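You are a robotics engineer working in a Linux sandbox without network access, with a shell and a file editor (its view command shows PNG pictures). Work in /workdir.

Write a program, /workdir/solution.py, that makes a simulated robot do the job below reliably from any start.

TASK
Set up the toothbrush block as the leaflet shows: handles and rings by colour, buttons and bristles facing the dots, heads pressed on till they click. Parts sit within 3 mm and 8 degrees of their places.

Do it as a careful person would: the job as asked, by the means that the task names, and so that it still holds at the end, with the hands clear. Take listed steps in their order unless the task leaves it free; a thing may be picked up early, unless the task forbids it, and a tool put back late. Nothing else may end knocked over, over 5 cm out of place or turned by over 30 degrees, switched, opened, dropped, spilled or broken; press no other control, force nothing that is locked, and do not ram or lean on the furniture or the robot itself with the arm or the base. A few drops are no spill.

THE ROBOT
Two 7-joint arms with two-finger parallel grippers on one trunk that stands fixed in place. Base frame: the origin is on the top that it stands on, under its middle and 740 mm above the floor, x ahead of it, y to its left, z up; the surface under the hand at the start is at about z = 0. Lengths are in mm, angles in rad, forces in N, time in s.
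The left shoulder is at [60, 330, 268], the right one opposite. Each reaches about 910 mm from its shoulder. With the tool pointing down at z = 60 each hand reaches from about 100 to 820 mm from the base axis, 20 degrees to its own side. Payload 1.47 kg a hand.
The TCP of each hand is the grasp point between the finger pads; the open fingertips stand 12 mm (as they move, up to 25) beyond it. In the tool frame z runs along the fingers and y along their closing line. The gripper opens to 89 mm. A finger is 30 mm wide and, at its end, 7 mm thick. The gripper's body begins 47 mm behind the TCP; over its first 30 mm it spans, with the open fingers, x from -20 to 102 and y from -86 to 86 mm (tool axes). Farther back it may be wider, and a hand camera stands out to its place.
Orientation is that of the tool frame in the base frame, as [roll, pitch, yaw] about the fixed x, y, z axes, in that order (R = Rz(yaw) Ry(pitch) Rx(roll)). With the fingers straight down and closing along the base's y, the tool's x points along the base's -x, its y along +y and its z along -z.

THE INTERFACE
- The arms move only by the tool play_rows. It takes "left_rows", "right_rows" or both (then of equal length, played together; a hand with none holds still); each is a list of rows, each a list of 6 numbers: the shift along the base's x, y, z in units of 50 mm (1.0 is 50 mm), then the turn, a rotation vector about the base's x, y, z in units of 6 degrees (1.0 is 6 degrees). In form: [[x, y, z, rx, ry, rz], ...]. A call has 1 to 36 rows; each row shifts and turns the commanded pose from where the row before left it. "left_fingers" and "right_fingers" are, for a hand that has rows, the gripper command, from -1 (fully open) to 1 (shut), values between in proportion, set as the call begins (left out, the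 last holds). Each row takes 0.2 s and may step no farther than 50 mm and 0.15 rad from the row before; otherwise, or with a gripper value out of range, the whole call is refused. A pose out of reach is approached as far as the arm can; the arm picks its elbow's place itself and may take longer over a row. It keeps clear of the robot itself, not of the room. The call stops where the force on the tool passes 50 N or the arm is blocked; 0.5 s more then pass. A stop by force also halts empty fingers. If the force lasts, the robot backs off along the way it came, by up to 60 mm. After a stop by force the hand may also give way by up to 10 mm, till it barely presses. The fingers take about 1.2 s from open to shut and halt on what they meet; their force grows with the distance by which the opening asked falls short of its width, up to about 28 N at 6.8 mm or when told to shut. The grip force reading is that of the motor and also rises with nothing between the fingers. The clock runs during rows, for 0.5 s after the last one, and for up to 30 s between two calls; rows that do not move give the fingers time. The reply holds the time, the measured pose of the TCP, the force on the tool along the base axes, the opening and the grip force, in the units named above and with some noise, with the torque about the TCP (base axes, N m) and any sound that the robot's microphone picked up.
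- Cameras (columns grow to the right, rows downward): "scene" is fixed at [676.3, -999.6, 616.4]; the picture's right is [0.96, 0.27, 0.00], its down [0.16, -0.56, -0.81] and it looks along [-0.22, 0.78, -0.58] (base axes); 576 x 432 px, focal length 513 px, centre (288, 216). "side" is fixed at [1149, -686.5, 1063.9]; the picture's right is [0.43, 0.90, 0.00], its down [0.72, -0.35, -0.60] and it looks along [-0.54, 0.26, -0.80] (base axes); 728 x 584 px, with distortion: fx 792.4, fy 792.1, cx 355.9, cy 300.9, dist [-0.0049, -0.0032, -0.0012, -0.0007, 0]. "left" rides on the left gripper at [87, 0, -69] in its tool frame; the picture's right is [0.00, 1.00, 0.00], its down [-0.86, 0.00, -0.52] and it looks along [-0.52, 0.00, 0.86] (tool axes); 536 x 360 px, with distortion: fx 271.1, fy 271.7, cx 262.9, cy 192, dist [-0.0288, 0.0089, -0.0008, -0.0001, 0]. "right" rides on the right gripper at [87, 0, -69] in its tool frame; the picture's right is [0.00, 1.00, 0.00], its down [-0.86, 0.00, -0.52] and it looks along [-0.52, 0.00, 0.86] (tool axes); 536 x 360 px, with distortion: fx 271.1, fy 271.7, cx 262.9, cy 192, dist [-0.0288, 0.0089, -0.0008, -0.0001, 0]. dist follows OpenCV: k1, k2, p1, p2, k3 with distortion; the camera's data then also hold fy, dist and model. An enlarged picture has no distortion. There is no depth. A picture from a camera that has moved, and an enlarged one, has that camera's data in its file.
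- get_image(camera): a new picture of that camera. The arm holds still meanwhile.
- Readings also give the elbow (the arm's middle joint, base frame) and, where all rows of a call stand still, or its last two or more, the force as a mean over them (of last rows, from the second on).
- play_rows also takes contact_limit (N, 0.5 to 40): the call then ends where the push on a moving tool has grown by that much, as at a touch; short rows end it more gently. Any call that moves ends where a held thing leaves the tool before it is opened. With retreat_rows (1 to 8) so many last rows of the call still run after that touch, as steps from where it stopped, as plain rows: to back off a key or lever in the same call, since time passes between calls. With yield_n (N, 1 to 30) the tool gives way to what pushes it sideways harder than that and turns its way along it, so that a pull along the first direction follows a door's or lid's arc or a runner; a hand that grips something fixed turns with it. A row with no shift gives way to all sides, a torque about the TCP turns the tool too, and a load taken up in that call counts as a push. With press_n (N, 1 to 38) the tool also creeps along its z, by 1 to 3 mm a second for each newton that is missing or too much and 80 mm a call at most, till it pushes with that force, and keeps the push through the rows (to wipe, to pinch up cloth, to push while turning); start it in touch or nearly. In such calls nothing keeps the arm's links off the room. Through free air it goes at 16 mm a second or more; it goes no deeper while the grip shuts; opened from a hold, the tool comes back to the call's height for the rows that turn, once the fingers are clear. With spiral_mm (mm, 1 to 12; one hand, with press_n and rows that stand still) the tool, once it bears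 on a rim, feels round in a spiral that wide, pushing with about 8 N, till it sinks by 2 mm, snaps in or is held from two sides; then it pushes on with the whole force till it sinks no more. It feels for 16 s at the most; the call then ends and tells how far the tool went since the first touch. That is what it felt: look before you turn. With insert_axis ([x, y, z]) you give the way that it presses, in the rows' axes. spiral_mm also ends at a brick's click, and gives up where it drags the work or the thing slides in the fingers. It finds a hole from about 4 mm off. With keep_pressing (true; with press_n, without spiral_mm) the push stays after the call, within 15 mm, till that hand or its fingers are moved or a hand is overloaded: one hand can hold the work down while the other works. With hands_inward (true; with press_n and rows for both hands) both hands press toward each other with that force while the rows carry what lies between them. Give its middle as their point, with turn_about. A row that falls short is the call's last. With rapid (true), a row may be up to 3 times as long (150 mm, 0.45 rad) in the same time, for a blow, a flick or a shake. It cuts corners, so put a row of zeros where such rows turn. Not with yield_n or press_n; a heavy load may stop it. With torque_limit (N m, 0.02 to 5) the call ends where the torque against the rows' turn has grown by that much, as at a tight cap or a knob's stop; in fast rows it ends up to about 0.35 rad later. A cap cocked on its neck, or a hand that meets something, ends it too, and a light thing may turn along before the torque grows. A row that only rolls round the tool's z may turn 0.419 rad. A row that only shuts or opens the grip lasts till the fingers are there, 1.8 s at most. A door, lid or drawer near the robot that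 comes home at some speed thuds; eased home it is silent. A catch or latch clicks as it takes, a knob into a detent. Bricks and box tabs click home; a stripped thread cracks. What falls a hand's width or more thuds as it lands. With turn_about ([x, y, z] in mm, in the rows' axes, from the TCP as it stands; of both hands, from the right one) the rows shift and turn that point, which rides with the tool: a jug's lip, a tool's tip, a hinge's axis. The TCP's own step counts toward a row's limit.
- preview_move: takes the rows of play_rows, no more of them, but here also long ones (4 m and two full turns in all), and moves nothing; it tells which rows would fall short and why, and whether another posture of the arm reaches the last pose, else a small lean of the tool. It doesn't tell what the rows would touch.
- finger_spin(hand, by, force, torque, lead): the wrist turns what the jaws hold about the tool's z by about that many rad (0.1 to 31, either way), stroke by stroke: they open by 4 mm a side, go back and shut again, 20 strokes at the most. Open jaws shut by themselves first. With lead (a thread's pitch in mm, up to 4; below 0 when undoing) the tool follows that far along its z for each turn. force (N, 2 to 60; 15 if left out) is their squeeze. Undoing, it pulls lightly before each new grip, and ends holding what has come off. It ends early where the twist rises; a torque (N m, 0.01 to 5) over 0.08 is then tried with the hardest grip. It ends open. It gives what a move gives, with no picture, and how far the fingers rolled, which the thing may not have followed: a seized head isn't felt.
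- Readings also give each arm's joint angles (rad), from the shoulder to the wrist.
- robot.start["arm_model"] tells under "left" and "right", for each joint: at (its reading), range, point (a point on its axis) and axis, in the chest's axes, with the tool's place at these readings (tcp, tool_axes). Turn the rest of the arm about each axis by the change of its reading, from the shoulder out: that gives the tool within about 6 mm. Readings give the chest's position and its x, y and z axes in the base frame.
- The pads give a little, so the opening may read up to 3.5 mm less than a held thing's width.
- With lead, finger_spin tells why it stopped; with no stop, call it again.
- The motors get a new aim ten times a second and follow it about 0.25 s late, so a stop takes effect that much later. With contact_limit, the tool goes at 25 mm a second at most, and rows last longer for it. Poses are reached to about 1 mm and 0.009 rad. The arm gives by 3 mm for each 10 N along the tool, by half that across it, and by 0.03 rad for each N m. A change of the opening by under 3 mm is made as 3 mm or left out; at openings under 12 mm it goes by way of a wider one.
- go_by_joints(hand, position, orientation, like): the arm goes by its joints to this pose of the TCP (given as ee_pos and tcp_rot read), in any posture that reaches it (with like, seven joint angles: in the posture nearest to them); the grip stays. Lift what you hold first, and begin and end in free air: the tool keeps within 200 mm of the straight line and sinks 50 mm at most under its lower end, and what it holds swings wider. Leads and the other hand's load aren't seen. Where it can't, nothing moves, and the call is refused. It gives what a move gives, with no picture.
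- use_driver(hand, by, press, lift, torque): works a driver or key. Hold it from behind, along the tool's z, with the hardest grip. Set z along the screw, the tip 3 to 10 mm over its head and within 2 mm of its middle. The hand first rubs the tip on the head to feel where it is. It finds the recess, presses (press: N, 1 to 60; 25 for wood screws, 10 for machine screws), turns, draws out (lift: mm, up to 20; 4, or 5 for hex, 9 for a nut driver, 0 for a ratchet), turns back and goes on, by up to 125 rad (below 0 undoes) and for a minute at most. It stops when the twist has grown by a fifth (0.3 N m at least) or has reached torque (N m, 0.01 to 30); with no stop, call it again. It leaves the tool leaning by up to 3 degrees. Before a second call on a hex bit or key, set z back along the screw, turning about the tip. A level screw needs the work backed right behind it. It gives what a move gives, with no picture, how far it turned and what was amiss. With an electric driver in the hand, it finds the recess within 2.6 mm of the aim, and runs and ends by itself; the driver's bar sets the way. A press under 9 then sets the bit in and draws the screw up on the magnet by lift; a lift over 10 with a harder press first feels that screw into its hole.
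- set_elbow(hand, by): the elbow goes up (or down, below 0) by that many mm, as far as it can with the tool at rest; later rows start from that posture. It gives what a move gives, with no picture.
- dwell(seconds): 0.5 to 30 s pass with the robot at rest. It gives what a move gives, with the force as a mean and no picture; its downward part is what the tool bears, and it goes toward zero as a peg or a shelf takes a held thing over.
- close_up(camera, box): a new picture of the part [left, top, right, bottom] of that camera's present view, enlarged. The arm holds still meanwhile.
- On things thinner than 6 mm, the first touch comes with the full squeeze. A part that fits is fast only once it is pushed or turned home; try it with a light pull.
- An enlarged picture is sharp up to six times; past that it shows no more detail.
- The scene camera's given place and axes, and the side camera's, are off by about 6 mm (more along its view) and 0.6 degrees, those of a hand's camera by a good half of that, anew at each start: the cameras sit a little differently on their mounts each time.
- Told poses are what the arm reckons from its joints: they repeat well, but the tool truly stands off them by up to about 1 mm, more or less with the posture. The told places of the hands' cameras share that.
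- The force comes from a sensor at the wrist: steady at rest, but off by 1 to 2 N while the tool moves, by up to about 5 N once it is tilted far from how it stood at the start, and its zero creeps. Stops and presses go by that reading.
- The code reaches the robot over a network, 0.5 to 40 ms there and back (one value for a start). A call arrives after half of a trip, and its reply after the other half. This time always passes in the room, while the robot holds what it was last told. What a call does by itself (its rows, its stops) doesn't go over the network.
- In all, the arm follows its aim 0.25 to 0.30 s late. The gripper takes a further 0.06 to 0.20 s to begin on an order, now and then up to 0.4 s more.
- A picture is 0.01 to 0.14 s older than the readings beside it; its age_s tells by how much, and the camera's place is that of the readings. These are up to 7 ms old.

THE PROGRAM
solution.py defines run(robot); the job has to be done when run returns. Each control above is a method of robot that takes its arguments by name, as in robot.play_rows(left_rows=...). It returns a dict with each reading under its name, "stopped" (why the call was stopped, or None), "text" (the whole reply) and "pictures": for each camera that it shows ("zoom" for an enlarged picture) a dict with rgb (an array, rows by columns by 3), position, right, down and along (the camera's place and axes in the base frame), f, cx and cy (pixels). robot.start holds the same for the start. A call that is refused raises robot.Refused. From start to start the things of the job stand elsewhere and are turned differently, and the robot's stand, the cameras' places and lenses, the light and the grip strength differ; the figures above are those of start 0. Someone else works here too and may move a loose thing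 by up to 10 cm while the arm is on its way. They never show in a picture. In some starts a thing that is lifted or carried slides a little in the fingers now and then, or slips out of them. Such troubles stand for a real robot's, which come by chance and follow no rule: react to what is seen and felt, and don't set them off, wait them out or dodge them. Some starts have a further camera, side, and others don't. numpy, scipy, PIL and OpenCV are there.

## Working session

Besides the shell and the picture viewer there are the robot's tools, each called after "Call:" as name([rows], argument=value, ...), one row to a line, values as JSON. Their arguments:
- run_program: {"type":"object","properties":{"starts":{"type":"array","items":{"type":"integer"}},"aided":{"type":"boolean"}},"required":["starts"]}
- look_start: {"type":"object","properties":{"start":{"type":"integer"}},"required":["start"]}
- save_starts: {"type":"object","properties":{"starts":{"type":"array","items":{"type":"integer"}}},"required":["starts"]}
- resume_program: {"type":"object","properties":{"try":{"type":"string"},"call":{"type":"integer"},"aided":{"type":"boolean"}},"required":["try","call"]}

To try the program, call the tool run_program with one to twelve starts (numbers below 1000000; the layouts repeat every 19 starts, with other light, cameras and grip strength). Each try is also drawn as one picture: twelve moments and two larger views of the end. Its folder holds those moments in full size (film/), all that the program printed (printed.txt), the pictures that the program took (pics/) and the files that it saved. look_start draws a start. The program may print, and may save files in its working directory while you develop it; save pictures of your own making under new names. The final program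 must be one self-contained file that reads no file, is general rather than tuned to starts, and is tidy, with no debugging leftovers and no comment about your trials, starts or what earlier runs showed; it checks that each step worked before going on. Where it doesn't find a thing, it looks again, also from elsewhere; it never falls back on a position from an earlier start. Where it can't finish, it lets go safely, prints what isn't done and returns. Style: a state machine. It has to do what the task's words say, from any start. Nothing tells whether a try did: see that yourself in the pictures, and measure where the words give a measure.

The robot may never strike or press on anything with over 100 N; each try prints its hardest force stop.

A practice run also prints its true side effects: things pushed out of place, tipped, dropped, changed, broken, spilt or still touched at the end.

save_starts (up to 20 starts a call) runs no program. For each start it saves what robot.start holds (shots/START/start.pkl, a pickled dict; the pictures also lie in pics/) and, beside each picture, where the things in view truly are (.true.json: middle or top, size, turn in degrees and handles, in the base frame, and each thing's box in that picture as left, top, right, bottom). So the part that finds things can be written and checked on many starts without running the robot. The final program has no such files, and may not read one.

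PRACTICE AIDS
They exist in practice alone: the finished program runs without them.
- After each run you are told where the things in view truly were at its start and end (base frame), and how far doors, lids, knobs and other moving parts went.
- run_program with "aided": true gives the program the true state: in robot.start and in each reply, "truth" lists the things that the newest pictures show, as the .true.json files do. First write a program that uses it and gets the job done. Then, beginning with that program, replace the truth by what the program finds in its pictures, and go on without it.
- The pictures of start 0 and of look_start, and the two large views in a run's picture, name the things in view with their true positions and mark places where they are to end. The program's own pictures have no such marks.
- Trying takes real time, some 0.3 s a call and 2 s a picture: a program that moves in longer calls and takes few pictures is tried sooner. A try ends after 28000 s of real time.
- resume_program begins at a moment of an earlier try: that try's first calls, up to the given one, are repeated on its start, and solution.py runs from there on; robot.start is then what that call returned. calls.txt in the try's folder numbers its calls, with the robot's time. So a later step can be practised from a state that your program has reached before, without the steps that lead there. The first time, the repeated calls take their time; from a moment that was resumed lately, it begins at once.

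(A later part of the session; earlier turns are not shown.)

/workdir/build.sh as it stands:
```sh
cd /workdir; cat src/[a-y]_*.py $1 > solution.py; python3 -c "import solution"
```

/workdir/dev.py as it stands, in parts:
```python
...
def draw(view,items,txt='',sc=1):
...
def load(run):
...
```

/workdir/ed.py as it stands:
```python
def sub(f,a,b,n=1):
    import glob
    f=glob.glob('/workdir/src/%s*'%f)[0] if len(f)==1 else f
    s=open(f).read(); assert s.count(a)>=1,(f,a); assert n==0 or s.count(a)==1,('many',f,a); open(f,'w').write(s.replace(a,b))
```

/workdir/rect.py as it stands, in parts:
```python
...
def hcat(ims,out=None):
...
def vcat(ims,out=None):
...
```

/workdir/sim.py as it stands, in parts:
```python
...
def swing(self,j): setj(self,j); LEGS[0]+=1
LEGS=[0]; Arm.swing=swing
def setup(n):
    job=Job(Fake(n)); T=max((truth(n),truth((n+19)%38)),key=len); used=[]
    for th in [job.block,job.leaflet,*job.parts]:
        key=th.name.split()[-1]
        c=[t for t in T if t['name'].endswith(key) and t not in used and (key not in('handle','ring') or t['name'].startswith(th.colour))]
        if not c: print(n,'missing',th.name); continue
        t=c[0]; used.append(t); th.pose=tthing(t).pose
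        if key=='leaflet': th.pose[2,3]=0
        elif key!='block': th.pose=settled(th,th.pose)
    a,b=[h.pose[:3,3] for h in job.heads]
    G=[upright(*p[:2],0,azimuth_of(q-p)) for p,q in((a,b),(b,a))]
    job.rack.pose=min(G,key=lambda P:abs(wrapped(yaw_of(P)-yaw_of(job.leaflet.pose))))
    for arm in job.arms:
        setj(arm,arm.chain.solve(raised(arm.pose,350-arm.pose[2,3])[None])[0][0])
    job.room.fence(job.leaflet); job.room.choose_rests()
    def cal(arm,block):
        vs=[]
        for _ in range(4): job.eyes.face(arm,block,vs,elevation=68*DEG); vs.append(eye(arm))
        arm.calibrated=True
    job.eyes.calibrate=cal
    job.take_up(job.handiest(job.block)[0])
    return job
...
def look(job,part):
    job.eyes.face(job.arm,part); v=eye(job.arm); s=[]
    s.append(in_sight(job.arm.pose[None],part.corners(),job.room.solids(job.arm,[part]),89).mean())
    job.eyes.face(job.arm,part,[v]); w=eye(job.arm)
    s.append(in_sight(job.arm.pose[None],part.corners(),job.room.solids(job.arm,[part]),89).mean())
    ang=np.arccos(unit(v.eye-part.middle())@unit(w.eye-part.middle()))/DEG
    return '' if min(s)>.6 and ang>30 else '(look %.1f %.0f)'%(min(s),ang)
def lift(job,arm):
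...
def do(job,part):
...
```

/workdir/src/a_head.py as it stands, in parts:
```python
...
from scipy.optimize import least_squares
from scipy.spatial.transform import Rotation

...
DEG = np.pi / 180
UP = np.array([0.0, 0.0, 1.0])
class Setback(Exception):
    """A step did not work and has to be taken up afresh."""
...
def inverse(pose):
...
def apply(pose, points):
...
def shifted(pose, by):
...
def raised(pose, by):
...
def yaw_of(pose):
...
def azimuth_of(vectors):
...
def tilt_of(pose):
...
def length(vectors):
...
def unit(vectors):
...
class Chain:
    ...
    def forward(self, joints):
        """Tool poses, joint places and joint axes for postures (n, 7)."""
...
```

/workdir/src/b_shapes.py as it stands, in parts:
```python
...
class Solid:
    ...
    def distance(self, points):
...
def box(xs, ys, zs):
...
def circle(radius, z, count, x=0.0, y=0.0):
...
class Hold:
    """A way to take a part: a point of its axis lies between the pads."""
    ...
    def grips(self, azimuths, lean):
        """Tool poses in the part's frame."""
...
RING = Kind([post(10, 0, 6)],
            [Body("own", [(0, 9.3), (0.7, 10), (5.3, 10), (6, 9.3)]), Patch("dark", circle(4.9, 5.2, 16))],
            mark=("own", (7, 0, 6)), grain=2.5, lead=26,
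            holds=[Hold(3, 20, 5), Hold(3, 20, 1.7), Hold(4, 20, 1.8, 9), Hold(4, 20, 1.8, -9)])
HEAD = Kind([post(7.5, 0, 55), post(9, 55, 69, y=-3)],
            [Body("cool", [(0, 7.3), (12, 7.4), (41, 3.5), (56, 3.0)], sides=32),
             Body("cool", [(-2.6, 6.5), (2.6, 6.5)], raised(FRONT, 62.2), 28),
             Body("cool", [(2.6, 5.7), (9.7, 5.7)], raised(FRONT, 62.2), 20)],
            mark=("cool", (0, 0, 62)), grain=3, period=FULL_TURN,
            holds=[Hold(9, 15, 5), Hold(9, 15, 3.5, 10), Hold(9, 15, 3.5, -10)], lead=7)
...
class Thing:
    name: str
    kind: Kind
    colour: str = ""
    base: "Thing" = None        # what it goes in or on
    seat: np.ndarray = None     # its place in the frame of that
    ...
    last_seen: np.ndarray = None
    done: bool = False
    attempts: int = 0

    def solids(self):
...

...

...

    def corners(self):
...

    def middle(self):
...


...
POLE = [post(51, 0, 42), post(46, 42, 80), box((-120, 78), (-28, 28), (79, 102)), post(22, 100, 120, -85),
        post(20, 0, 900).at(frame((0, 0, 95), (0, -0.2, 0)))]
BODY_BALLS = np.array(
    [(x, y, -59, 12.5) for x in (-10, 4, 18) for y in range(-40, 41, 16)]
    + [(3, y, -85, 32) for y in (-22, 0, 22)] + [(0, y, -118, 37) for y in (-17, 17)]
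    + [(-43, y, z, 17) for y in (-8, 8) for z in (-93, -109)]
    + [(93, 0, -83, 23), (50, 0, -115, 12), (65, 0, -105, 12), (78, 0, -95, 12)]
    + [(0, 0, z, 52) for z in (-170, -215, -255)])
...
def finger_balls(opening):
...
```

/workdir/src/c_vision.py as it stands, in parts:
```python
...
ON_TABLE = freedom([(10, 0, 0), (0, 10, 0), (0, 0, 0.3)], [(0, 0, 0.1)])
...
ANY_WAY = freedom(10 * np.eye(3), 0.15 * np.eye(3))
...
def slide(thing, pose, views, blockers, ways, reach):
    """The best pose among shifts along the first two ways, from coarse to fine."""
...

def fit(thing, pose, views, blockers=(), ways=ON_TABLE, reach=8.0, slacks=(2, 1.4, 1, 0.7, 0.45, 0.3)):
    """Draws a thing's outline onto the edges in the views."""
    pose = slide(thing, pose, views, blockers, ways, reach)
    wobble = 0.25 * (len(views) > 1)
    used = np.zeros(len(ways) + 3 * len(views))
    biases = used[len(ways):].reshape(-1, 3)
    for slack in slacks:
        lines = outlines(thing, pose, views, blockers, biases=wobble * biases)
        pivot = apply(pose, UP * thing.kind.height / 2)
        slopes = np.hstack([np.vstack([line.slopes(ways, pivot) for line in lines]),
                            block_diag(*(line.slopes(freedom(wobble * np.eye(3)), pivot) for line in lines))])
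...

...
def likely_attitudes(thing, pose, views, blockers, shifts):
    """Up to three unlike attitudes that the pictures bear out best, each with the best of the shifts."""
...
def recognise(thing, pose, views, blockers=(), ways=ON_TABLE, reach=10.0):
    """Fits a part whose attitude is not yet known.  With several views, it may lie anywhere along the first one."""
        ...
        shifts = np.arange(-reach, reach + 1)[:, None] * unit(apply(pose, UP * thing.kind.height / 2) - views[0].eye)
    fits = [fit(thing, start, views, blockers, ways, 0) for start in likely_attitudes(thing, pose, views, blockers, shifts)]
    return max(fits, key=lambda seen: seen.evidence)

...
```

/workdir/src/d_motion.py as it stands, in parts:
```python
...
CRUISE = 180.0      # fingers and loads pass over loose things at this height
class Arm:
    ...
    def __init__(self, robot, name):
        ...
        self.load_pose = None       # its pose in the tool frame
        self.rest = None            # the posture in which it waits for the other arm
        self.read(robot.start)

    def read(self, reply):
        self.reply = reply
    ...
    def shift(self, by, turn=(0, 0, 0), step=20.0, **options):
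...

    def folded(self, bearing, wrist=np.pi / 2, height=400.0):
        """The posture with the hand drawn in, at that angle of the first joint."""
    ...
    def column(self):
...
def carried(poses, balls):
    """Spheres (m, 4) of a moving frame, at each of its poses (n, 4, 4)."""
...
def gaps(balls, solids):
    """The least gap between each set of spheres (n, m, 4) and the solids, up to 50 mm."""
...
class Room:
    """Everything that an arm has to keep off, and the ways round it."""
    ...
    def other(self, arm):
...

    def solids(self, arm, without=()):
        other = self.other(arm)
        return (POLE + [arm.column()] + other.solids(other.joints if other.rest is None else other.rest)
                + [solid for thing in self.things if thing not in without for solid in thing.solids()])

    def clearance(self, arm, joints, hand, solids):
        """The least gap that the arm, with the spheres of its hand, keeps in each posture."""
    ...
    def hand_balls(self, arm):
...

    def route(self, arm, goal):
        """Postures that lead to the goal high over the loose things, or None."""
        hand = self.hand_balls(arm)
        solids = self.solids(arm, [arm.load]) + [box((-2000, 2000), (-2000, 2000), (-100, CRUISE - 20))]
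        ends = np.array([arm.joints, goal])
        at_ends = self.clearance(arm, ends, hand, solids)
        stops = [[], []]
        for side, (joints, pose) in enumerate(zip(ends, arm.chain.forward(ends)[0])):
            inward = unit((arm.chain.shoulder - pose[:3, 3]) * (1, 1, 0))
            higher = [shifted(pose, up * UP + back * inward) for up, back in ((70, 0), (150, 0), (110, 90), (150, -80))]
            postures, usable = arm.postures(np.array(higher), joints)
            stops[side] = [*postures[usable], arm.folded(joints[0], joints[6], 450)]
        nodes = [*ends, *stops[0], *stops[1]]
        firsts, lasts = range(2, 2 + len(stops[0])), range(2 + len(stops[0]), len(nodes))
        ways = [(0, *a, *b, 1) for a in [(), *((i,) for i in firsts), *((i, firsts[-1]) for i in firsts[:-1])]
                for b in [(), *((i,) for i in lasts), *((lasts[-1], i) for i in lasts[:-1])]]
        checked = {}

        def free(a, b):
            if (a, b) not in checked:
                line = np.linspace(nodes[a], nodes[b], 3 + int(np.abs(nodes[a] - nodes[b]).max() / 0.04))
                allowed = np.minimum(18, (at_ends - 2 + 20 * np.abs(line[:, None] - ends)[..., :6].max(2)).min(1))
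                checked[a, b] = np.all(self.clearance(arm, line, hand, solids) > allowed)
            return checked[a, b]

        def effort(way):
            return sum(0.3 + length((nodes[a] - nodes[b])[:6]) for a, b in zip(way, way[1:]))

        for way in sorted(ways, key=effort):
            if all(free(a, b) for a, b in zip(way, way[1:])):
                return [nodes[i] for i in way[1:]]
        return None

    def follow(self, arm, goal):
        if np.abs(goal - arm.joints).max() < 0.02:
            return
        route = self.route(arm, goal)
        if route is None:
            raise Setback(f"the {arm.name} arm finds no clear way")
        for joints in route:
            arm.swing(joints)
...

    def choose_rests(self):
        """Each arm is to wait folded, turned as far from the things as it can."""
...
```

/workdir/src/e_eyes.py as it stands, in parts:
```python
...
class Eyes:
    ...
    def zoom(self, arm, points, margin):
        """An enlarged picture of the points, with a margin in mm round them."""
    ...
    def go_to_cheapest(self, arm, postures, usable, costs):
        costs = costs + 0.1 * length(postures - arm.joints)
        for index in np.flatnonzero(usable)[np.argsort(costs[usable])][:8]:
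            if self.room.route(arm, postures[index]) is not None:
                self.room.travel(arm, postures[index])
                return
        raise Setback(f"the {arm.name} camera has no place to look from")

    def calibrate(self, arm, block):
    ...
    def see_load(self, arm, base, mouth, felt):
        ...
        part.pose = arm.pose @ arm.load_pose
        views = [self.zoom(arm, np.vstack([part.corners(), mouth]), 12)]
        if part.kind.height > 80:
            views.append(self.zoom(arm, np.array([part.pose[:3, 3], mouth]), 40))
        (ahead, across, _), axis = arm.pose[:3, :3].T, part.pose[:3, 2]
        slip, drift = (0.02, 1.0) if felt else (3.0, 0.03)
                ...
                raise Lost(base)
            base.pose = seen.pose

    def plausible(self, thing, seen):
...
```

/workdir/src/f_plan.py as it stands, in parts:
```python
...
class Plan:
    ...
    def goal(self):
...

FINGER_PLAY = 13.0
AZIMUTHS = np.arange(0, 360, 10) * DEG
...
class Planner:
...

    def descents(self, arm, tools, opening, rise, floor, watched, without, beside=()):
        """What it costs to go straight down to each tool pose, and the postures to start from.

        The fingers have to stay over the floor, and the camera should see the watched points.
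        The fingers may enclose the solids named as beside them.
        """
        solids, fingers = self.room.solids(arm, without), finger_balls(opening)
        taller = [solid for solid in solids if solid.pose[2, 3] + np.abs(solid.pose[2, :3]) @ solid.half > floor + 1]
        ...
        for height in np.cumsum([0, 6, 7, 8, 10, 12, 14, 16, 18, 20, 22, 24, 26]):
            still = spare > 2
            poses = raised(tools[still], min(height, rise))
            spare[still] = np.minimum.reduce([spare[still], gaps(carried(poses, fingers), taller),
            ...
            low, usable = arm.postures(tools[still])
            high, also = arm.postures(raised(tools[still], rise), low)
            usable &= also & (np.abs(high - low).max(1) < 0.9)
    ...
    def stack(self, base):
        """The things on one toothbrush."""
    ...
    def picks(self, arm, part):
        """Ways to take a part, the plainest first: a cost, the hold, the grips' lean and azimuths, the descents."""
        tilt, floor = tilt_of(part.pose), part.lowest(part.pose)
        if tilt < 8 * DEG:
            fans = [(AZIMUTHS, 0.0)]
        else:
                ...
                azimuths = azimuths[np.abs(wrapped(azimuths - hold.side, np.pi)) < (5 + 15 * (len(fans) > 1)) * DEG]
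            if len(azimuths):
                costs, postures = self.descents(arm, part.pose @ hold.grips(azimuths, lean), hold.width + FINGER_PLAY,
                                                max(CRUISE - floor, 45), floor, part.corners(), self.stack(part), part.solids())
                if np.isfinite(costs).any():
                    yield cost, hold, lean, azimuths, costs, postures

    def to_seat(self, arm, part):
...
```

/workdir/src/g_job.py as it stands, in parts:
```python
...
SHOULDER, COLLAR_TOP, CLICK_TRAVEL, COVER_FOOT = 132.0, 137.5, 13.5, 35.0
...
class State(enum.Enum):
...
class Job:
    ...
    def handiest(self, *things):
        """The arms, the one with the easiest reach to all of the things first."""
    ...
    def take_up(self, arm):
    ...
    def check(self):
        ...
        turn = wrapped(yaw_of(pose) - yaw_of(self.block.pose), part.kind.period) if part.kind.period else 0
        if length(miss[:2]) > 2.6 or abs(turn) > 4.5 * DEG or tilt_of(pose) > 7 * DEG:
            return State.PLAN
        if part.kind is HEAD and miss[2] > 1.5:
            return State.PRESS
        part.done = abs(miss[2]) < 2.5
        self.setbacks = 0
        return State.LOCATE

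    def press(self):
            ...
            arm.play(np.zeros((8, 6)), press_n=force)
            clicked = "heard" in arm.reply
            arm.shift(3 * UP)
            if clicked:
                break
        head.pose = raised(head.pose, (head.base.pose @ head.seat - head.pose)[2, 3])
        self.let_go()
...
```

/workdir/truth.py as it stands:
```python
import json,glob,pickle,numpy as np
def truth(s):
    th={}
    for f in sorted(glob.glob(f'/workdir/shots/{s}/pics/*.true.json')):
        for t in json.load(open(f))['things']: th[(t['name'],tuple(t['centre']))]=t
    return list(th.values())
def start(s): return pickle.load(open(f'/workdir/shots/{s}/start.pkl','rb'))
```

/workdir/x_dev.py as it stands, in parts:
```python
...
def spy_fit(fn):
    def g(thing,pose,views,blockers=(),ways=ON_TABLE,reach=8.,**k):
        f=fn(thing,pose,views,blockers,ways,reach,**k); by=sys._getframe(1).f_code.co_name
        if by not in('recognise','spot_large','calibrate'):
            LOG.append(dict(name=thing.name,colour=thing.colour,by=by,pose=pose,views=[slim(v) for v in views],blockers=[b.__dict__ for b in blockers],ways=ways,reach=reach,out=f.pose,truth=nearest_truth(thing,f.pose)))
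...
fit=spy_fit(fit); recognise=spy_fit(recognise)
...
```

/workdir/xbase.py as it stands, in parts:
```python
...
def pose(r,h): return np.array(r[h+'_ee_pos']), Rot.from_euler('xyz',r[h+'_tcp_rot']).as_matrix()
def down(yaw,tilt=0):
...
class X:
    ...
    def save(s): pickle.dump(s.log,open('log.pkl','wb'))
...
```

```bash
cd /workdir && sed -i 's/min(s)>.6 and/min(s)>.45 and/' sim.py && cat > t12.py <<'E'
from sim import *
def names(job,arm):
    o=job.room.other(arm)
    return [('pole%d'%i,s) for i,s in enumerate(POLE)]+[('col',arm.column())]+[('other%d'%i,s) for i,s in enumerate(o.solids(o.rest))]+[(t.name,s) for t in job.room.things if t is not arm.load for s in t.solids()]
_f=Room.follow
def follow(self,arm,goal):
    try: _f(self,arm,goal)
    except Setback:
        print(arm.name,arm.joints.round(2),goal.round(2),arm.pose[:3,3].round(),arm.chain.forward(goal)[0][0,:3,3].round(),'rests',[a.rest.round(1) for a in self.arms])
        line=np.linspace(arm.joints,goal,9); h=self.hand_balls(arm)
        print('wall',self.clearance(arm,line,h,[]).round())
        for n,s in names(job,arm)+[('floor',box((-2000,2000),(-2000,2000),(-100,160)))]:
            c=self.clearance(arm,line,h,[s])
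            if (c<self.clearance(arm,line,h,[])).any() and c.min()<20: print(n,c.round())
        raise
Room.follow=follow
for n,k in((1,0),(3,2)):
    job=setup(n)
    try:
        for p in job.parts[:k+1]: do(job,p)
    except Setback as e: print(e)
for n,k in((3,3),(7,3),(15,2),(1,3),(14,8),(7,9),(7,8),(11,1)):
    job=setup(n); p=job.parts[k]; print(n,p.name,p.middle().round(1),'rack',apply(inverse(job.rack.pose),p.middle()).round(1),[(nm,round(float(s.distance(p.middle())))) for a in job.arms for nm,s in names(job,a) if 0<s.distance(p.middle())<75 and (a is job.arms[0] or nm.startswith('other'))])
E
python3 t12.py
```

```text
right [ 1.1   0.47  0.    1.03 -0.    1.64  0.55] [1.13 0.08 0.   2.09 1.22 0.88 1.26] [328. 197. 361.] [175. 228. 270.] rests [array([-1.8, -0.8,  0. ,  2.2,  0. ,  1.7,  1.6]), array([-2.3, -0.8,  0. ,  2.2, -0. ,  1.7,  1.6])]
wall [50. 50. 50. 50. 50. 50. 50. 50. 50.]
other1 [50. 50. 50. 34. 17.  9. 10. 15. 16.]
other4 [50. 50. 50. 36. 21. 13.  8. 12. 26.]
other5 [32. 28. 24. 20. 14. 11. 12. 19. 31.]
the right arm finds no clear way
right [ 1.34 -0.69  0.    2.66  0.03  1.59  0.08] [0.97 0.77 0.   0.99 0.42 1.41 1.45] [  90. -164.  209.] [357. 272. 224.] rests [array([-2.3, -0.8,  0. ,  2.2,  0. ,  1.7,  1.6]), array([-1.5, -0.8,  0. ,  2.2,  0. ,  1.7,  1.6])]
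wall [50. 50. 50. 50. 50. 50. 50. 50. 50.]
other5 [ 50.  50.  23. -16. -32. -26. -15.  16.  41.]
floor [13. 44. 50. 50. 50. 50. 50. 50. 28.]
the right arm finds no clear way
3 pink ring [ 100. -214.    3.] rack [ 158.6 -109.7    3. ] [('other0', 55), ('teal ring', 40)]
7 pink ring [42. 69. 10.] rack [166.4 -29.   10. ] [('pole0', 30), ('pole1', 47), ('rack', 4), ('rack', 67), ('rack', 28), ('teal ring', 58)]
15 teal ring [88. 25. 13.] rack [114.8 -15.6  13. ] [('pole0', 40), ('pole1', 54), ('pole2', 67), ('rack', 3), ('rack', 62), ('rack', 16), ('rack', 34), ("pink brush's head", 59)]
1 pink ring [ 143. -188.    3.] rack [ 32.6 -66.8   3. ] [('rack', 42), ('rack', 69), ('rack', 64), ('teal ring', 51), ("teal brush's head", 67), ("pink brush's head", 62)]
14 tube [  63. -219.   65.] rack [-405.5 -171.7   65. ] [('other0', 43), ('tube', 25), ('tube', 20)]
7 beaker [166.  241.   42.5] rack [-42.9 -63.1  42.5] [('col', 71), ('rack', 53), ('rack', 73), ("teal brush's head", 69), ("teal brush's head", 68), ('other0', 71)]
7 tube [360. 531.  65.] rack [-385.  -131.3   65. ] [('tube', 25), ('tube', 20)]
11 pink handle [ 95. -15.  79.] rack [-477.1   45.4   79. ] [('pole0', 58), ('pole1', 50), ('pole2', 17), ('pink handle', 53)]
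```

```bash
cd /workdir && python3 - <<'E'
from ed import sub
sub('d','def folded(self, bearing, wrist=np.pi / 2, height=400.0):','def folded(self, bearing, wrist=np.pi / 2, height=560.0):')
sub('d','''    def solids(self, arm, without=()):
        other = self.other(arm)
        return (POLE + [arm.column()] + other.solids(other.joints if other.rest is None else other.rest)
''','''    def solids(self, arm, without=(), now=False):
        """What an arm has to keep off: now, or once the other arm has gone to rest."""
        other = self.other(arm)
        return (POLE + [arm.column()] + other.solids(other.joints if now else other.rest)
''')
sub('d','''        self.rest = None            # the posture in which it waits for the other arm
        self.read(robot.start)
''','''        self.read(robot.start)
        self.rest = self.joints     # the posture in which it waits for the other arm
''')
sub('d','solids = self.solids(arm, [arm.load]) + [box','solids = self.solids(arm, [arm.load], now=True) + [box')
sub('f','''def descents(self, arm, tools, opening, rise, floor, watched, without, beside=()):
        """What it costs to go straight down to each tool pose, and the postures to start from.
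''','''def descents(self, arm, tools, opening, rise, floor, watched, without, beside=(), slant=0.0):
        """What it costs to go down to each tool pose, and the postures to start from.
''')
sub('f','''        The fingers may enclose the solids named as beside them.
        """
''','''        The fingers may enclose the solids named as beside them.  With a slant, the way comes
        from the side to which the hand leans, and only its last part is straight down.
        """
        def on_the_way(poses, height):
            return shifted(poses, height * UP - slant * max(height - LIFT_OFF, 0) * unit(poses[:, :3, 2] * (1, 1, 0)))

''')
sub('f','poses = raised(tools[still], min(height, rise))','poses = on_the_way(tools[still], min(height, rise))')
sub('f','arm.postures(raised(tools[still], rise), low)','arm.postures(on_the_way(tools[still], rise), low)')
sub('f','FINGER_PLAY = 13.0','FINGER_PLAY, LIFT_OFF = 13.0, 20.0')
sub('f','''            if len(azimuths):
                costs, postures = self.descents(arm, part.pose @ hold.grips(azimuths, lean), hold.width + FINGER_PLAY,
                                                max(CRUISE - floor, 45), floor, part.corners(), self.stack(part), part.solids())
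                if np.isfinite(costs).any():
                    yield cost, hold, lean, azimuths, costs, postures
''','''            for slant in slants * (len(azimuths) > 0):
                costs, postures = self.descents(
                    arm, part.pose @ hold.grips(azimuths, lean), hold.width + FINGER_PLAY, max(CRUISE - floor, 45),
                    floor, part.corners(), self.stack(part), part.solids(), slant)
                if np.isfinite(costs).any():
                    yield cost, hold, lean, azimuths, costs + 3 * slant, postures
''')
sub('f','''        if tilt < 8 * DEG:
''','''        slants = [0.0, 0.6] if part.corners()[:, 2].max() < 40 else [0.0]
        if tilt < 8 * DEG:
''')
sub('sim.py','''    a,b=[h.pose''','''    if n%19==7: job.parts[3].pose=np.load('ring7.npy')
    a,b=[h.pose''')
E
python3 - <<'E'
from dev import *
L=load('011_start7')
for e in L:
    if e['name']=='pink ring' and len(e['views'])>1: print(e['out'].round(3)); np.save('ring7.npy',e['out'])
    if e['name']=='rack': print(e['out'].round(2))
E
export OMP_NUM_THREADS=1 OPENBLAS_NUM_THREADS=1; (python3 sim.py 1 3 > /tmp/a.txt 2>&1 & python3 sim.py 7 14 15 > /tmp/b.txt 2>&1; wait); cat /tmp/a.txt /tmp/b.txt
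```

```text
[[ 4.0900e-01  1.0400e-01 -9.0700e-01  4.7287e+01]
 [-5.0000e-03  9.9400e-01  1.1200e-01  6.7318e+01]
 [ 9.1300e-01 -4.1000e-02  4.0700e-01  5.3060e+00]
 [ 0.0000e+00  0.0000e+00  0.0000e+00  1.0000e+00]]
1 R3/35/6.4 L0/0/0.9 L2/24/4.1 L2/12/5.3 FAIL[teal brush's head: the left arm finds no clear way @travel] R0/12/2.6 R0/0/0.8 R0/12/1.5 L1/12/2.3 R0/0/1.4 18s
3 L0/12/1.6 L0/12/2.2 L2/24/3.7 FAIL[pink ring: there is no way to take the pink ring @] L0/0/1.8 L0/0/1.9 L0/0/0.8 R0/0/0.8 L1/12/2.2 L0/0/0.9 23s
Traceback (most recent call last):
  File "/workdir/sim.py", line 63, in <module>
    t=time.time(); job=setup(n); o=[]
                       ~~~~~^^^
  File "/workdir/sim.py", line 30, in setup
    job.take_up(job.handiest(job.block)[0])
    ~~~~~~~~~~~^^^^^^^^^^^^^^^^^^^^^^^^^^^^
  File "/workdir/src/g_job.py", line 75, in take_up
    self.eyes.calibrate(arm, self.block)
    ~~~~~~~~~~~~~~~~~~~^^^^^^^^^^^^^^^^^
  File "/workdir/sim.py", line 27, in cal
    for _ in range(4): job.eyes.face(arm,block,vs,elevation=68*DEG); vs.append(eye(arm))
                       ~~~~~~~~~~~~~^^^^^^^^^^^^^^^^^^^^^^^^^^^^^^^
  File "/workdir/src/e_eyes.py", line 59, in face
    self.go_to_cheapest(arm, *self.room.stations(arm, tools), costs)
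    ~~~~~~~~~~~~~~~~~~~^^^^^^^^^^^^^^^^^^^^^^^^^^^^^^^^^^^^^^^^^^^^^
  File "/workdir/src/e_eyes.py", line 65, in go_to_cheapest
    self.room.travel(arm, postures[index])
    ~~~~~~~~~~~~~~~~^^^^^^^^^^^^^^^^^^^^^^
  File "/workdir/src/d_motion.py", line 213, in travel
    self.follow(other, other.rest)
    ~~~~~~~~~~~^^^^^^^^^^^^^^^^^^^
  File "/workdir/src/d_motion.py", line 205, in follow
    raise Setback(f"the {arm.name} arm finds no clear way")
dev.Setback: the right arm finds no clear way
```

```bash
cd /workdir && python3 - <<'E'
from ed import sub
s=open('src/d_motion.py').read()
a=s.index('    def route(self'); b=s.index('    def choose_rests')
s=s[:a]+'''    def route(self, arm, goal):
        """The shortest clear way to a posture, high over the loose things, as a list of postures; or None."""
        hand, ends = self.hand_balls(arm), np.array([arm.joints, goal])
        solids = self.solids(arm, [arm.load], now=True) + [box((-2000, 2000), (-2000, 2000), (-100, CRUISE - 20))]
        detours = [up * UP + aside for up in (60, 140, 240) for aside in [np.zeros(3), *circle(100, 0, 6)]]
        stops = []
        for joints in np.linspace(*ends, 3):
            pose = arm.chain.forward(joints)[0][0]
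            postures, usable = arm.postures(np.array([shifted(pose, detour) for detour in detours]), joints)
            stops += [*postures[usable], arm.folded(joints[0], joints[6])]
        stops = np.vstack([ends, np.array(stops)[self.clearance(arm, np.array(stops), hand, solids) > 18]])
        at_ends = self.clearance(arm, ends, hand, solids)

        @functools.cache
        def free(a, b):
            line = np.linspace(stops[a], stops[b], 3 + int(np.abs(stops[a] - stops[b]).max() / 0.04))
            allowed = np.minimum(18, (at_ends - 2 + 20 * np.abs(line[:, None] - ends)[..., :6].max(2)).min(1))
            return np.all(self.clearance(arm, line, hand, solids) > allowed)

        efforts = 0.3 + length(stops[:, None, :6] - stops[:, :6])
        while (onward := dijkstra(efforts.T, indices=1, return_predecessors=True)[1])[0] >= 0:
            way = [0]
            while way[-1] != 1 and free(way[-1], onward[way[-1]]):
                way.append(onward[way[-1]])
            if way[-1] == 1:
                return stops[way[1:]]
            efforts[way[-1], onward[way[-1]]] = np.inf
        return None

    def follow(self, arm, goal):
        """Takes an arm to a posture; tells whether there was a way."""
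        route = self.route(arm, goal) if np.abs(goal - arm.joints).max() > 0.02 else []
        for joints in [] if route is None else route:
            arm.swing(joints)
        return route is not None

    def travel(self, arm, *goals):
        """Takes an arm to the first of the postures that it can get to, once the other has gone to rest."""
        other = self.other(arm)
        if np.abs(other.rest - other.joints).max() > 0.15 and not self.follow(other, other.rest):
            if not (self.follow(arm, arm.rest) and self.follow(other, other.rest)):
                raise Setback("the arms stand in each other's way")
        if not any(self.follow(arm, goal) for goal in goals):
            raise Setback(f"the {arm.name} arm finds no clear way")

'''+s[b:]
open('src/d_motion.py','w').write(s)
sub('a','from scipy.spatial','from scipy.sparse.csgraph import dijkstra\nfrom scipy.spatial')
sub('e','''        for index in np.flatnonzero(usable)[np.argsort(costs[usable])][:8]:
            if self.room.route(arm, postures[index]) is not None:
                self.room.travel(arm, postures[index])
                return
        raise Setback(f"the {arm.name} camera has no place to look from")
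''','''        self.room.travel(arm, *postures[usable][np.argsort(costs[usable])][:8])
''')
E
cat > t12.py <<'E'
from sim import *
for n,k in((3,3),(7,3),(15,2)):
    job=setup(n)
    for p in job.parts[:k]: p.pose=p.base.pose@p.seat
    p=job.parts[k]
    for arm in job.arms:
        print(n,arm.name,arm.rest.round(1),[(round(c,1),h.offset,round(l/DEG),round(cs.min(),1),int(np.isfinite(cs).sum())) for c,h,l,az,cs,po in job.planner.picks(arm,p)][:8])
print(job.arms[0].chain.low,job.arms[0].chain.high)
E
python3 t12.py 2>&1 | sed 's/np.float64//g'
```

```text
3 left [-2.3 -0.5  0.   1.5  0.   2.2  1.6] []
3 right [-1.5 -0.5  0.   1.5  0.   2.2  1.6] []
Traceback (most recent call last):
  File "/workdir/t12.py", line 3, in <module>
    job=setup(n)
  File "/workdir/sim.py", line 30, in setup
    job.take_up(job.handiest(job.block)[0])
    ~~~~~~~~~~~^^^^^^^^^^^^^^^^^^^^^^^^^^^^
  File "/workdir/src/g_job.py", line 75, in take_up
    self.eyes.calibrate(arm, self.block)
    ~~~~~~~~~~~~~~~~~~~^^^^^^^^^^^^^^^^^
  File "/workdir/sim.py", line 27, in cal
    for _ in range(4): job.eyes.face(arm,block,vs,elevation=68*DEG); vs.append(eye(arm))
                       ~~~~~~~~~~~~~^^^^^^^^^^^^^^^^^^^^^^^^^^^^^^^
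  File "/workdir/src/e_eyes.py", line 59, in face
    self.go_to_cheapest(arm, *self.room.stations(arm, tools), costs)
    ~~~~~~~~~~~~~~~~~~~^^^^^^^^^^^^^^^^^^^^^^^^^^^^^^^^^^^^^^^^^^^^^
  File "/workdir/src/e_eyes.py", line 63, in go_to_cheapest
    self.room.travel(arm, *postures[usable][np.argsort(costs[usable])][:8])
    ~~~~~~~~~~~~~~~~^^^^^^^^^^^^^^^^^^^^^^^^^^^^^^^^^^^^^^^^^^^^^^^^^^^^^^^
  File "/workdir/src/d_motion.py", line 208, in travel
    raise Setback("the arms stand in each other's way")
dev.Setback: the arms stand in each other's way
```

```bash
cd /workdir && cat >> sim.py <<'E'
def names(job,arm,now=True):
    o=job.room.other(arm)
    return [('pole%d'%i,s) for i,s in enumerate(POLE)]+[('col',arm.column())]+[('other%d'%i,s) for i,s in enumerate(o.solids(o.joints if now else o.rest))]+[(t.name,s) for t in job.room.things if t is not arm.load for s in t.solids()]
def why(job,arm,goal):
    self=job.room
    print(arm.name,arm.joints.round(2),goal.round(2),arm.pose[:3,3].round(),arm.chain.forward(goal)[0][0,:3,3].round())
    line=np.linspace(arm.joints,goal,9); h=self.hand_balls(arm)
    print(' wall',self.clearance(arm,line,h,[]).round())
    for n,s in names(job,arm)+[('floor',box((-2000,2000),(-2000,2000),(-100,160)))]:
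        c=self.clearance(arm,line,h,[s])
        if (c<self.clearance(arm,line,h,[])).any() and c.min()<20: print(' ',n,c.round())
E
python3 - <<'E'
from ed import sub
sub('sim.py','    job.take_up(job.handiest(job.block)[0])\n','    if cal0: job.take_up(job.handiest(job.block)[0])\n')
sub('sim.py','def setup(n):','def setup(n,cal0=True):')
E
cat > t12.py <<'E'
from sim import *
job=setup(7,False)
for a in job.arms: why(job,a,a.rest); print(job.room.route(a,a.rest))
job=setup(3); p=job.parts[3]; arm=job.arms[1]; job.parts[2].pose=None
print(arm.chain.low,arm.chain.high)
az=azimuth_of(p.middle()-arm.chain.shoulder)
for lean,a in((24,az+np.pi),(35,az+np.pi),(45,az+np.pi),(35,az+2.4),(-24,az+.4),(-35,az+.4),(-45,az+.4)):
  for h in RING.holds[2:]:
    T=p.pose@h.grips([a-yaw_of(p.pose)],lean*DEG); j,ok=arm.postures(T); j2,ok2=arm.postures(raised(T,180),j); tips=carried(T,finger_balls(33))
    if (tips[...,2]-tips[...,3]).min()>-5: print(lean,h.offset,j.round(2),ok,j2.round(2),ok2,(tips[...,2]-tips[...,3]).min().round(1),gaps(carried(T,BODY_BALLS),job.room.solids(arm,[p])).round())
E
python3 t12.py 2>&1 | sed 's/np.float64//g'
```

```text
left [-0.52 -0.4   0.    2.08 -0.    1.45  2.62] [-1.82 -0.48  0.    1.46 -0.    2.16  1.57] [372. 509. 350.] [  3. 553. 560.]
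 wall [50. 50. 50. 50. 50. 50. 50. 50. 50.]
[[-1.82023732e+00 -4.77557926e-01  0.00000000e+00  1.46067267e+00
  -6.98549808e-05  2.15860771e+00  1.57079633e+00]]
right [ 0.69  0.16  0.    1.49 -0.    1.49 -2.45] [ 0.09 -0.48  0.    1.46 -0.    2.16  1.57] [462.   4. 350.] [ 289. -309.  560.]
 wall [ 50.  50.  50.   3. -18.  -4. -31. -23.  22.]
None
[-3.05433 -2.02458 -3.05433 -0.05236 -3.05433 -1.65806 -3.05433] [3.05433 2.05949 3.05433 3.15905 3.05433 3.10669 3.05433]
24 -9 [[ 1.24 -0.4   0.    3.08 -0.    0.88 -3.14]] [False] [[ 1.24 -0.89  0.    2.76 -0.    1.69  3.14]] [False] 1.1 [-18.]
35 -9 [[ 1.24 -0.14  0.    2.91 -0.    0.98 -3.14]] [False] [[ 1.24 -0.64  0.    2.67 -0.    1.73  3.14]] [False] 0.3 [9.]
45 -9 [[ 1.24  0.07  0.    2.75 -0.    1.1  -3.14]] [False] [[ 1.24 -0.44  0.    2.58 -0.    1.78  3.14]] [False] -0.4 [27.]
35 -9 [[ 0.88 -0.19  0.    2.97  0.26  0.96 -2.98]] [False] [[ 0.82 -0.73  0.    2.72  0.19  1.73 -2.84]] [ True] 0.3 [16.]
-24 9 [[ 1.39 -0.42  0.    3.1  -0.13  0.87 -0.14]] [False] [[ 1.42 -0.91  0.    2.78 -0.09  1.69 -0.21]] [ True] 1.1 [35.]
-35 9 [[ 1.43 -0.15  0.    2.93 -0.14  0.97 -0.09]] [ True] [[ 1.46 -0.67  0.    2.68 -0.1   1.73 -0.16]] [ True] 0.3 [45.]
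-45 9 [[ 1.46  0.06  0.    2.77 -0.14  1.09 -0.06]] [ True] [[ 1.49 -0.46  0.    2.6  -0.11  1.78 -0.13]] [ True] -0.4 [21.]
```

```bash
cd /workdir && python3 - <<'E'
from ed import sub
sub('d','def folded(self, bearing, wrist=np.pi / 2, height=560.0):','def folded(self, bearing, wrist=0.0):')
sub('d','230 * np.sin(azimuth), height)','230 * np.sin(azimuth), 540)')
sub('d','arm.folded(joints[0], joints[6])]','arm.folded(joints[0], joints[6]), arm.folded(joints[0])]')
sub('b','holds=[Hold(3, 20, 5), Hold(3, 20, 1.7), Hold(4, 20, 1.8, 9), Hold(4, 20, 1.8, -9)])','holds=[Hold(3, 20, 5), Hold(3, 20, 1.7), *(Hold(4.3, 20, 1.7, offset) for offset in (10, -10, 12, -12))])')
E
python3 - <<'E'
from dev import *
L=load('011_start7')
for e in L:
    if e['name']=='pink ring' and len(e['views'])>1:
        f=recognise(e['thing'],e['pose'],e['views'],e['blockers'],ANY_WAY,16); print(f.pose.round(2),tilt_of(f.pose)/DEG); np.save('ring7.npy',f.pose); e['out']=f.pose
        vcat([hcat([draw(v,[(e['thing'],f.pose)]) for v in e['views']])],'pics/m.png')
E
cat > t12.py <<'E'
from sim import *
for n,k in((3,3),(7,3),(15,2)):
    job=setup(n)
    for p in job.parts[:k]: p.pose=p.base.pose@p.seat
    p=job.parts[k]
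    for arm in job.arms:
        print(n,arm.name,arm.rest.round(1),[(round(c,1),h.offset,round(l/DEG),round(cs.min(),1),int(np.isfinite(cs).sum())) for c,h,l,az,cs,po in job.planner.picks(arm,p)][:8])
E
python3 t12.py 2>&1 | sed 's/np.float64//g'
```

```text
[[ 0.79  0.22 -0.57 43.74]
 [ 0.18  0.8   0.57 66.86]
 [ 0.58 -0.55  0.6   7.98]
 [ 0.    0.    0.    1.  ]] 53.478996865055215
3 left [-2.3 -0.5  0.   1.6  0.   2.1  0. ] [((3.4), 10, -35, (2.9), 1), ((4.2), 12, -35, (3.1), 1)]
3 right [-1.5 -0.5  0.   1.6  0.   2.1  0. ] [((3.4), 10, -35, (0.5), 9), ((3.4), 10, -35, (2.3), 5), ((3.8), -10, 35, (2.0), 4), ((3.8), -10, 35, (3.8), 2), ((4.2), 12, -35, (0.5), 10), ((4.2), 12, -35, (2.3), 6), ((4.6), -12, 35, (2.0), 4), ((4.6), -12, 35, (3.8), 2)]
7 left [-1.8 -0.5  0.   1.6 -0.   2.1  0. ] []
7 right [ 0.2 -0.5  0.   1.6 -0.   2.1  0. ] []
15 left [-2.1 -0.5  0.   1.6 -0.   2.1  0. ] [((2.8), -10, 24, (7.9), 2)]
15 right [ 0.  -0.5  0.   1.6 -0.   2.1  0. ] [((2.8), -10, 24, (8.1), 2)]
```

View /workdir/pics/m.png

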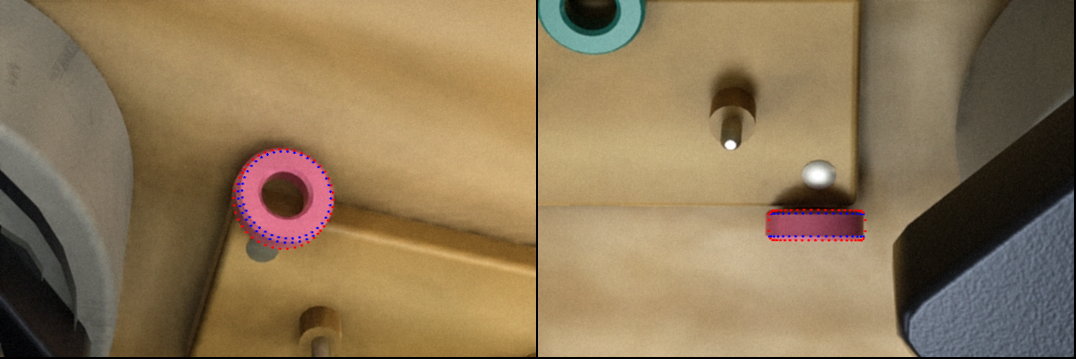

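```bash
cd /workdir && python3 - <<'E'
from ed import sub
sub('f','FINGER_PLAY, LIFT_OFF = 13.0','FINGER_PLAY, LIFT_OFF = 9.0')
sub('b','for offset in (10, -10, 12, -12))','for offset in (10, -10, 6, -6, 12, -12))')
E
python3 t12.py 2>&1 | sed 's/np.float64//g' | cut -c1-250
```

```text
3 left [-2.3 -0.5  0.   1.6  0.   2.1  0. ] [((3.4), 10, -35, (2.9), 1), ((5.0), 12, -35, (3.1), 1)]
3 right [-1.5 -0.5  0.   1.6  0.   2.1  0. ] [((3.4), 10, -35, (0.5), 9), ((3.4), 10, -35, (2.3), 5), ((3.8), -10, 35, (2.0), 4), ((3.8), -10, 35, (3.8), 2), ((5.0), 12, -35, (0.5), 10), ((5.0), 12, -35, (2.3), 6), ((5.4), -12, 35, (2.0), 4), ((5.4),
7 left [-1.8 -0.5  0.   1.6 -0.   2.1  0. ] [((4.0), -6, -8, (5.8), 1), ((4.0), -6, -8, (7.6), 1)]
7 right [ 0.2 -0.5  0.   1.6 -0.   2.1  0. ] []
15 left [-2.1 -0.5  0.   1.6 -0.   2.1  0. ] [((2.8), -10, 24, (7.9), 2)]
15 right [ 0.  -0.5  0.   1.6 -0.   2.1  0. ] [((2.8), -10, 24, (8.2), 2)]
```

```bash
cd /workdir && python3 - <<'E'
from ed import sub
sub('f','spare > 2','spare > 1',0)
sub('c','''def fit(thing, pose, views, blockers=(), ways=ON_TABLE, reach=8.0, slacks=(2, 1.4, 1, 0.7, 0.45, 0.3)):
    """Draws a thing's outline onto the edges in the views."""
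    pose = slide(thing, pose, views, blockers, ways, reach)
    wobble''','''def fit(thing, pose, views, blockers=(), ways=ON_TABLE, reach=8.0, slacks=(2, 1.4, 1, 0.7, 0.45, 0.3)):
    """The better of the fits from the pose that is expected and from the likeliest one within reach."""
    likeliest = slide(thing, pose, views, blockers, ways, reach)
    starts = [likeliest] + [pose] * bool(length((likeliest - pose)[:3, 3]) > 1)
    return max((refine(thing, start, views, blockers, ways, slacks) for start in starts), key=lambda seen: seen.evidence)


def refine(thing, pose, views, blockers, ways, slacks):
    """Draws a thing's outline onto the edges in the views."""
    wobble''')
sub('c','''    fits = [fit(thing, start, views, blockers, ways, 0) for start in likely_attitudes(thing, pose, views, blockers, shifts)]
    return max(fits, key=lambda seen: seen.evidence)''','''    starts = [pose] + likely_attitudes(thing, pose, views, blockers, shifts)
    return max((fit(thing, start, views, blockers, ways, 0) for start in starts), key=lambda seen: seen.evidence)''')
sub('e','''        views = [self.zoom(arm, np.vstack([part.corners(), mouth]), 12)]
        if part.kind.height > 80:
            views.append(self.zoom(arm, np.array([part.pose[:3, 3], mouth]), 40))
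''','''        views = [self.zoom(arm, np.array([part.pose[:3, 3], mouth, mouth - 25 * UP]), 2 * part.kind.radius)]
        if part.kind is not RING:
            views.append(self.zoom(arm, np.vstack([part.corners(), mouth]), 12))
''')
sub('e','''            base.pose = seen.pose
''','''            if seen.share > 0.08:
                base.pose = seen.pose
''')
sub('b','''    done: bool = False
''','''    done: bool = False
    clicked: bool = False
''')
sub('g','''        if length(miss[:2]) > 2.6 or abs(turn) > 4.5 * DEG or tilt_of(pose) > 7 * DEG:
            return State.PLAN
        if part.kind is HEAD and miss[2] > 1.5:
            return State.PRESS
        part.done = abs(miss[2]) < 2.5
        self.setbacks = 0
''','''        if part.kind is HEAD and length(miss[:2]) < 5 and miss[2] < CLICK_TRAVEL + 3:
            if not part.clicked:
                return State.PRESS
        elif length(miss) > 2.8 or abs(turn) > 4.5 * DEG or tilt_of(pose) > 7 * DEG:
            return State.PLAN
        part.done, self.setbacks = True, 0
''')
sub('g','''            clicked = "heard" in arm.reply
            arm.shift(3 * UP)
            if clicked:
                break
''','''            head.clicked = "heard" in arm.reply
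            arm.shift(3 * UP)
            if head.clicked:
                break
        else:
            raise Setback(f"the {head.name} does not click")
''')
sub('x_dev.py',"if by not in('recognise','spot_large','calibrate'):","if by not in('recognise','spot_large','calibrate') and sys._getframe(2).f_code.co_name!='recognise':")
E
sh build.sh x_dev.py
```

```text
(no output)
```

Call:
run_program(starts=[0,7,9], aided=true)

```text
start 0: the program ran to its end; ended at 900 s after 545 calls; force stops 0; side effects: none; picture: runs/014_start0/film.png
truly, at the start (base frame, mm): toothbrush block middle [425.0, -259.0, 15.0], turned -46.0 degrees; teal toothbrush handle middle [275.0, -232.0, 79.0], turned -19.0 degrees; teal marker ring middle [673.0, -488.0, 3.0], turned -168.0 degrees; brush cover middle [617.0, -299.0, 18.0], turned -72.0 degrees; pink toothbrush handle middle [178.0, -194.0, 79.0], turned -92.0 degrees; pink marker ring middle [703.0, -529.0, 3.0], turned 134.0 degrees; brush cover middle [749.0, -458.0, 18.0], turned 25.0 degrees; rinsing beaker middle [318.0, -379.0, 43.0], turned -4.0 degrees; mint toothpaste tube middle [442.0, -113.0, 65.0], turned -166.0 degrees; brush head middle [505.0, -421.0, 44.0], turned -75.0 degrees; brush head middle [541.0, -457.0, 44.0], turned -10.0 degrees; leaflet middle [599.0, -25.0, 133.0], turned -46.0 degrees
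truly, at the end (base frame, mm): toothbrush block middle [425.0, -259.0, 15.0], turned -46.0 degrees; teal toothbrush handle middle [357.0, -188.0, 86.0], turned -45.0 degrees; teal marker ring middle [357.0, -188.0, 142.0], turned -101.0 degrees; brush cover middle [401.0, -234.0, 198.0], turned -90.0 degrees; pink toothbrush handle middle [400.0, -234.0, 86.0], turned -46.0 degrees; pink marker ring middle [400.0, -234.0, 142.0], turned 172.0 degrees; brush cover middle [358.0, -188.0, 198.0], turned 29.0 degrees; rinsing beaker middle [487.0, -322.0, 50.0], turned -38.0 degrees; mint toothpaste tube middle [441.0, -275.0, 72.0], turned 134.0 degrees; brush head middle [357.0, -189.0, 179.0], turned -45.0 degrees; brush head middle [400.0, -234.0, 179.0], turned -49.0 degrees; leaflet middle [599.0, -25.0, 133.0], turned -46.0 degrees

start 7: the program ran to its end; ended at 2623 s after 1089 calls; force stops 0; side effects: none; picture: runs/014_start7/film.png
truly, at the start (base frame, mm): toothbrush block middle [306.0, 354.0, 15.0], turned 163.0 degrees; teal toothbrush handle middle [458.0, 477.0, 79.0], turned -99.0 degrees; teal marker ring middle [110.0, 61.0, 13.0], turned -131.0 degrees; brush cover middle [20.0, 189.0, 18.0], turned -1.0 degrees; pink toothbrush handle middle [500.0, 430.0, 79.0], turned -141.0 degrees; pink marker ring middle [42.0, 69.0, 9.0], turned -9.0 degrees; brush cover middle [314.0, -2.0, 18.0], turned 70.0 degrees; rinsing beaker middle [166.0, 241.0, 43.0], turned 147.0 degrees; mint toothpaste tube middle [360.0, 531.0, 65.0], turned 128.0 degrees; brush head middle [180.0, 167.0, 44.0], turned -165.0 degrees; brush head middle [144.0, 131.0, 44.0], turned -100.0 degrees; leaflet middle [594.0, 185.0, 133.0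], turned -144.0 degrees
truly, at the end (base frame, mm): toothbrush block middle [306.0, 354.0, 15.0], turned 163.0 degrees; teal toothbrush handle middle [400.0, 325.0, 86.0], turned 164.0 degrees; teal marker ring middle [399.0, 325.0, 142.0], turned -156.0 degrees; brush cover middle [19.0, 188.0, 18.0], turned 0.0 degrees; pink toothbrush handle middle [341.0, 343.0, 86.0], turned 159.0 degrees; pink marker ring middle [341.0, 343.0, 142.0], turned 167.0 degrees; brush cover middle [400.0, 325.0, 198.0], turned 116.0 degrees; rinsing beaker middle [166.0, 241.0, 43.0], turned 147.0 degrees; mint toothpaste tube middle [360.0, 531.0, 65.0], turned 128.0 degrees; brush head middle [400.0, 326.0, 179.0], turned 166.0 degrees; brush head middle [341.0, 344.0, 179.0], turned 160.0 degrees

start 9: the program ran to its end; ended at 794 s after 361 calls; force stops 0; side effects: none; picture: runs/014_start9/film.png
truly, at the start (base frame, mm): toothbrush block middle [375.0, 230.0, 15.0], turned 54.0 degrees; teal toothbrush handle middle [529.0, 337.0, 79.0], turned -73.0 degrees; teal marker ring middle [100.0, 176.0, 3.0], turned 20.0 degrees; brush cover middle [248.0, 39.0, 18.0], turned 9.0 degrees; pink toothbrush handle middle [587.0, 290.0, 79.0], turned -180.0 degrees; pink marker ring middle [175.0, -58.0, 3.0], turned 104.0 degrees; brush cover middle [34.0, 141.0, 18.0], turned 110.0 degrees; rinsing beaker middle [243.0, -134.0, 43.0], turned -6.0 degrees; mint toothpaste tube middle [687.0, 354.0, 65.0], turned 71.0 degrees; brush head middle [180.0, 96.0, 44.0], turned -165.0 degrees; brush head middle [144.0, 60.0, 44.0], turned -100.0 degrees; leaflet middle [629.0, 35.0, 133.0], turned -141.0 degrees
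truly, at the end (base frame, mm): toothbrush block middle [375.0, 230.0, 15.0], turned 54.0 degrees; teal toothbrush handle middle [316.0, 151.0, 86.0], turned 54.0 degrees; teal marker ring middle [100.0, 176.0, 3.0], turned 20.0 degrees; brush cover middle [248.0, 39.0, 18.0], turned 9.0 degrees; pink toothbrush handle middle [353.0, 201.0, 86.0], turned 55.0 degrees; pink marker ring middle [175.0, -58.0, 3.0], turned 104.0 degrees; brush cover middle [34.0, 141.0, 18.0], turned 110.0 degrees; rinsing beaker middle [243.0, -134.0, 43.0], turned -6.0 degrees; mint toothpaste tube middle [687.0, 354.0, 65.0], turned 71.0 degrees; brush head middle [180.0, 96.0, 44.0], turned -165.0 degrees; brush head middle [144.0, 60.0, 44.0], turned -100.0 degrees
```

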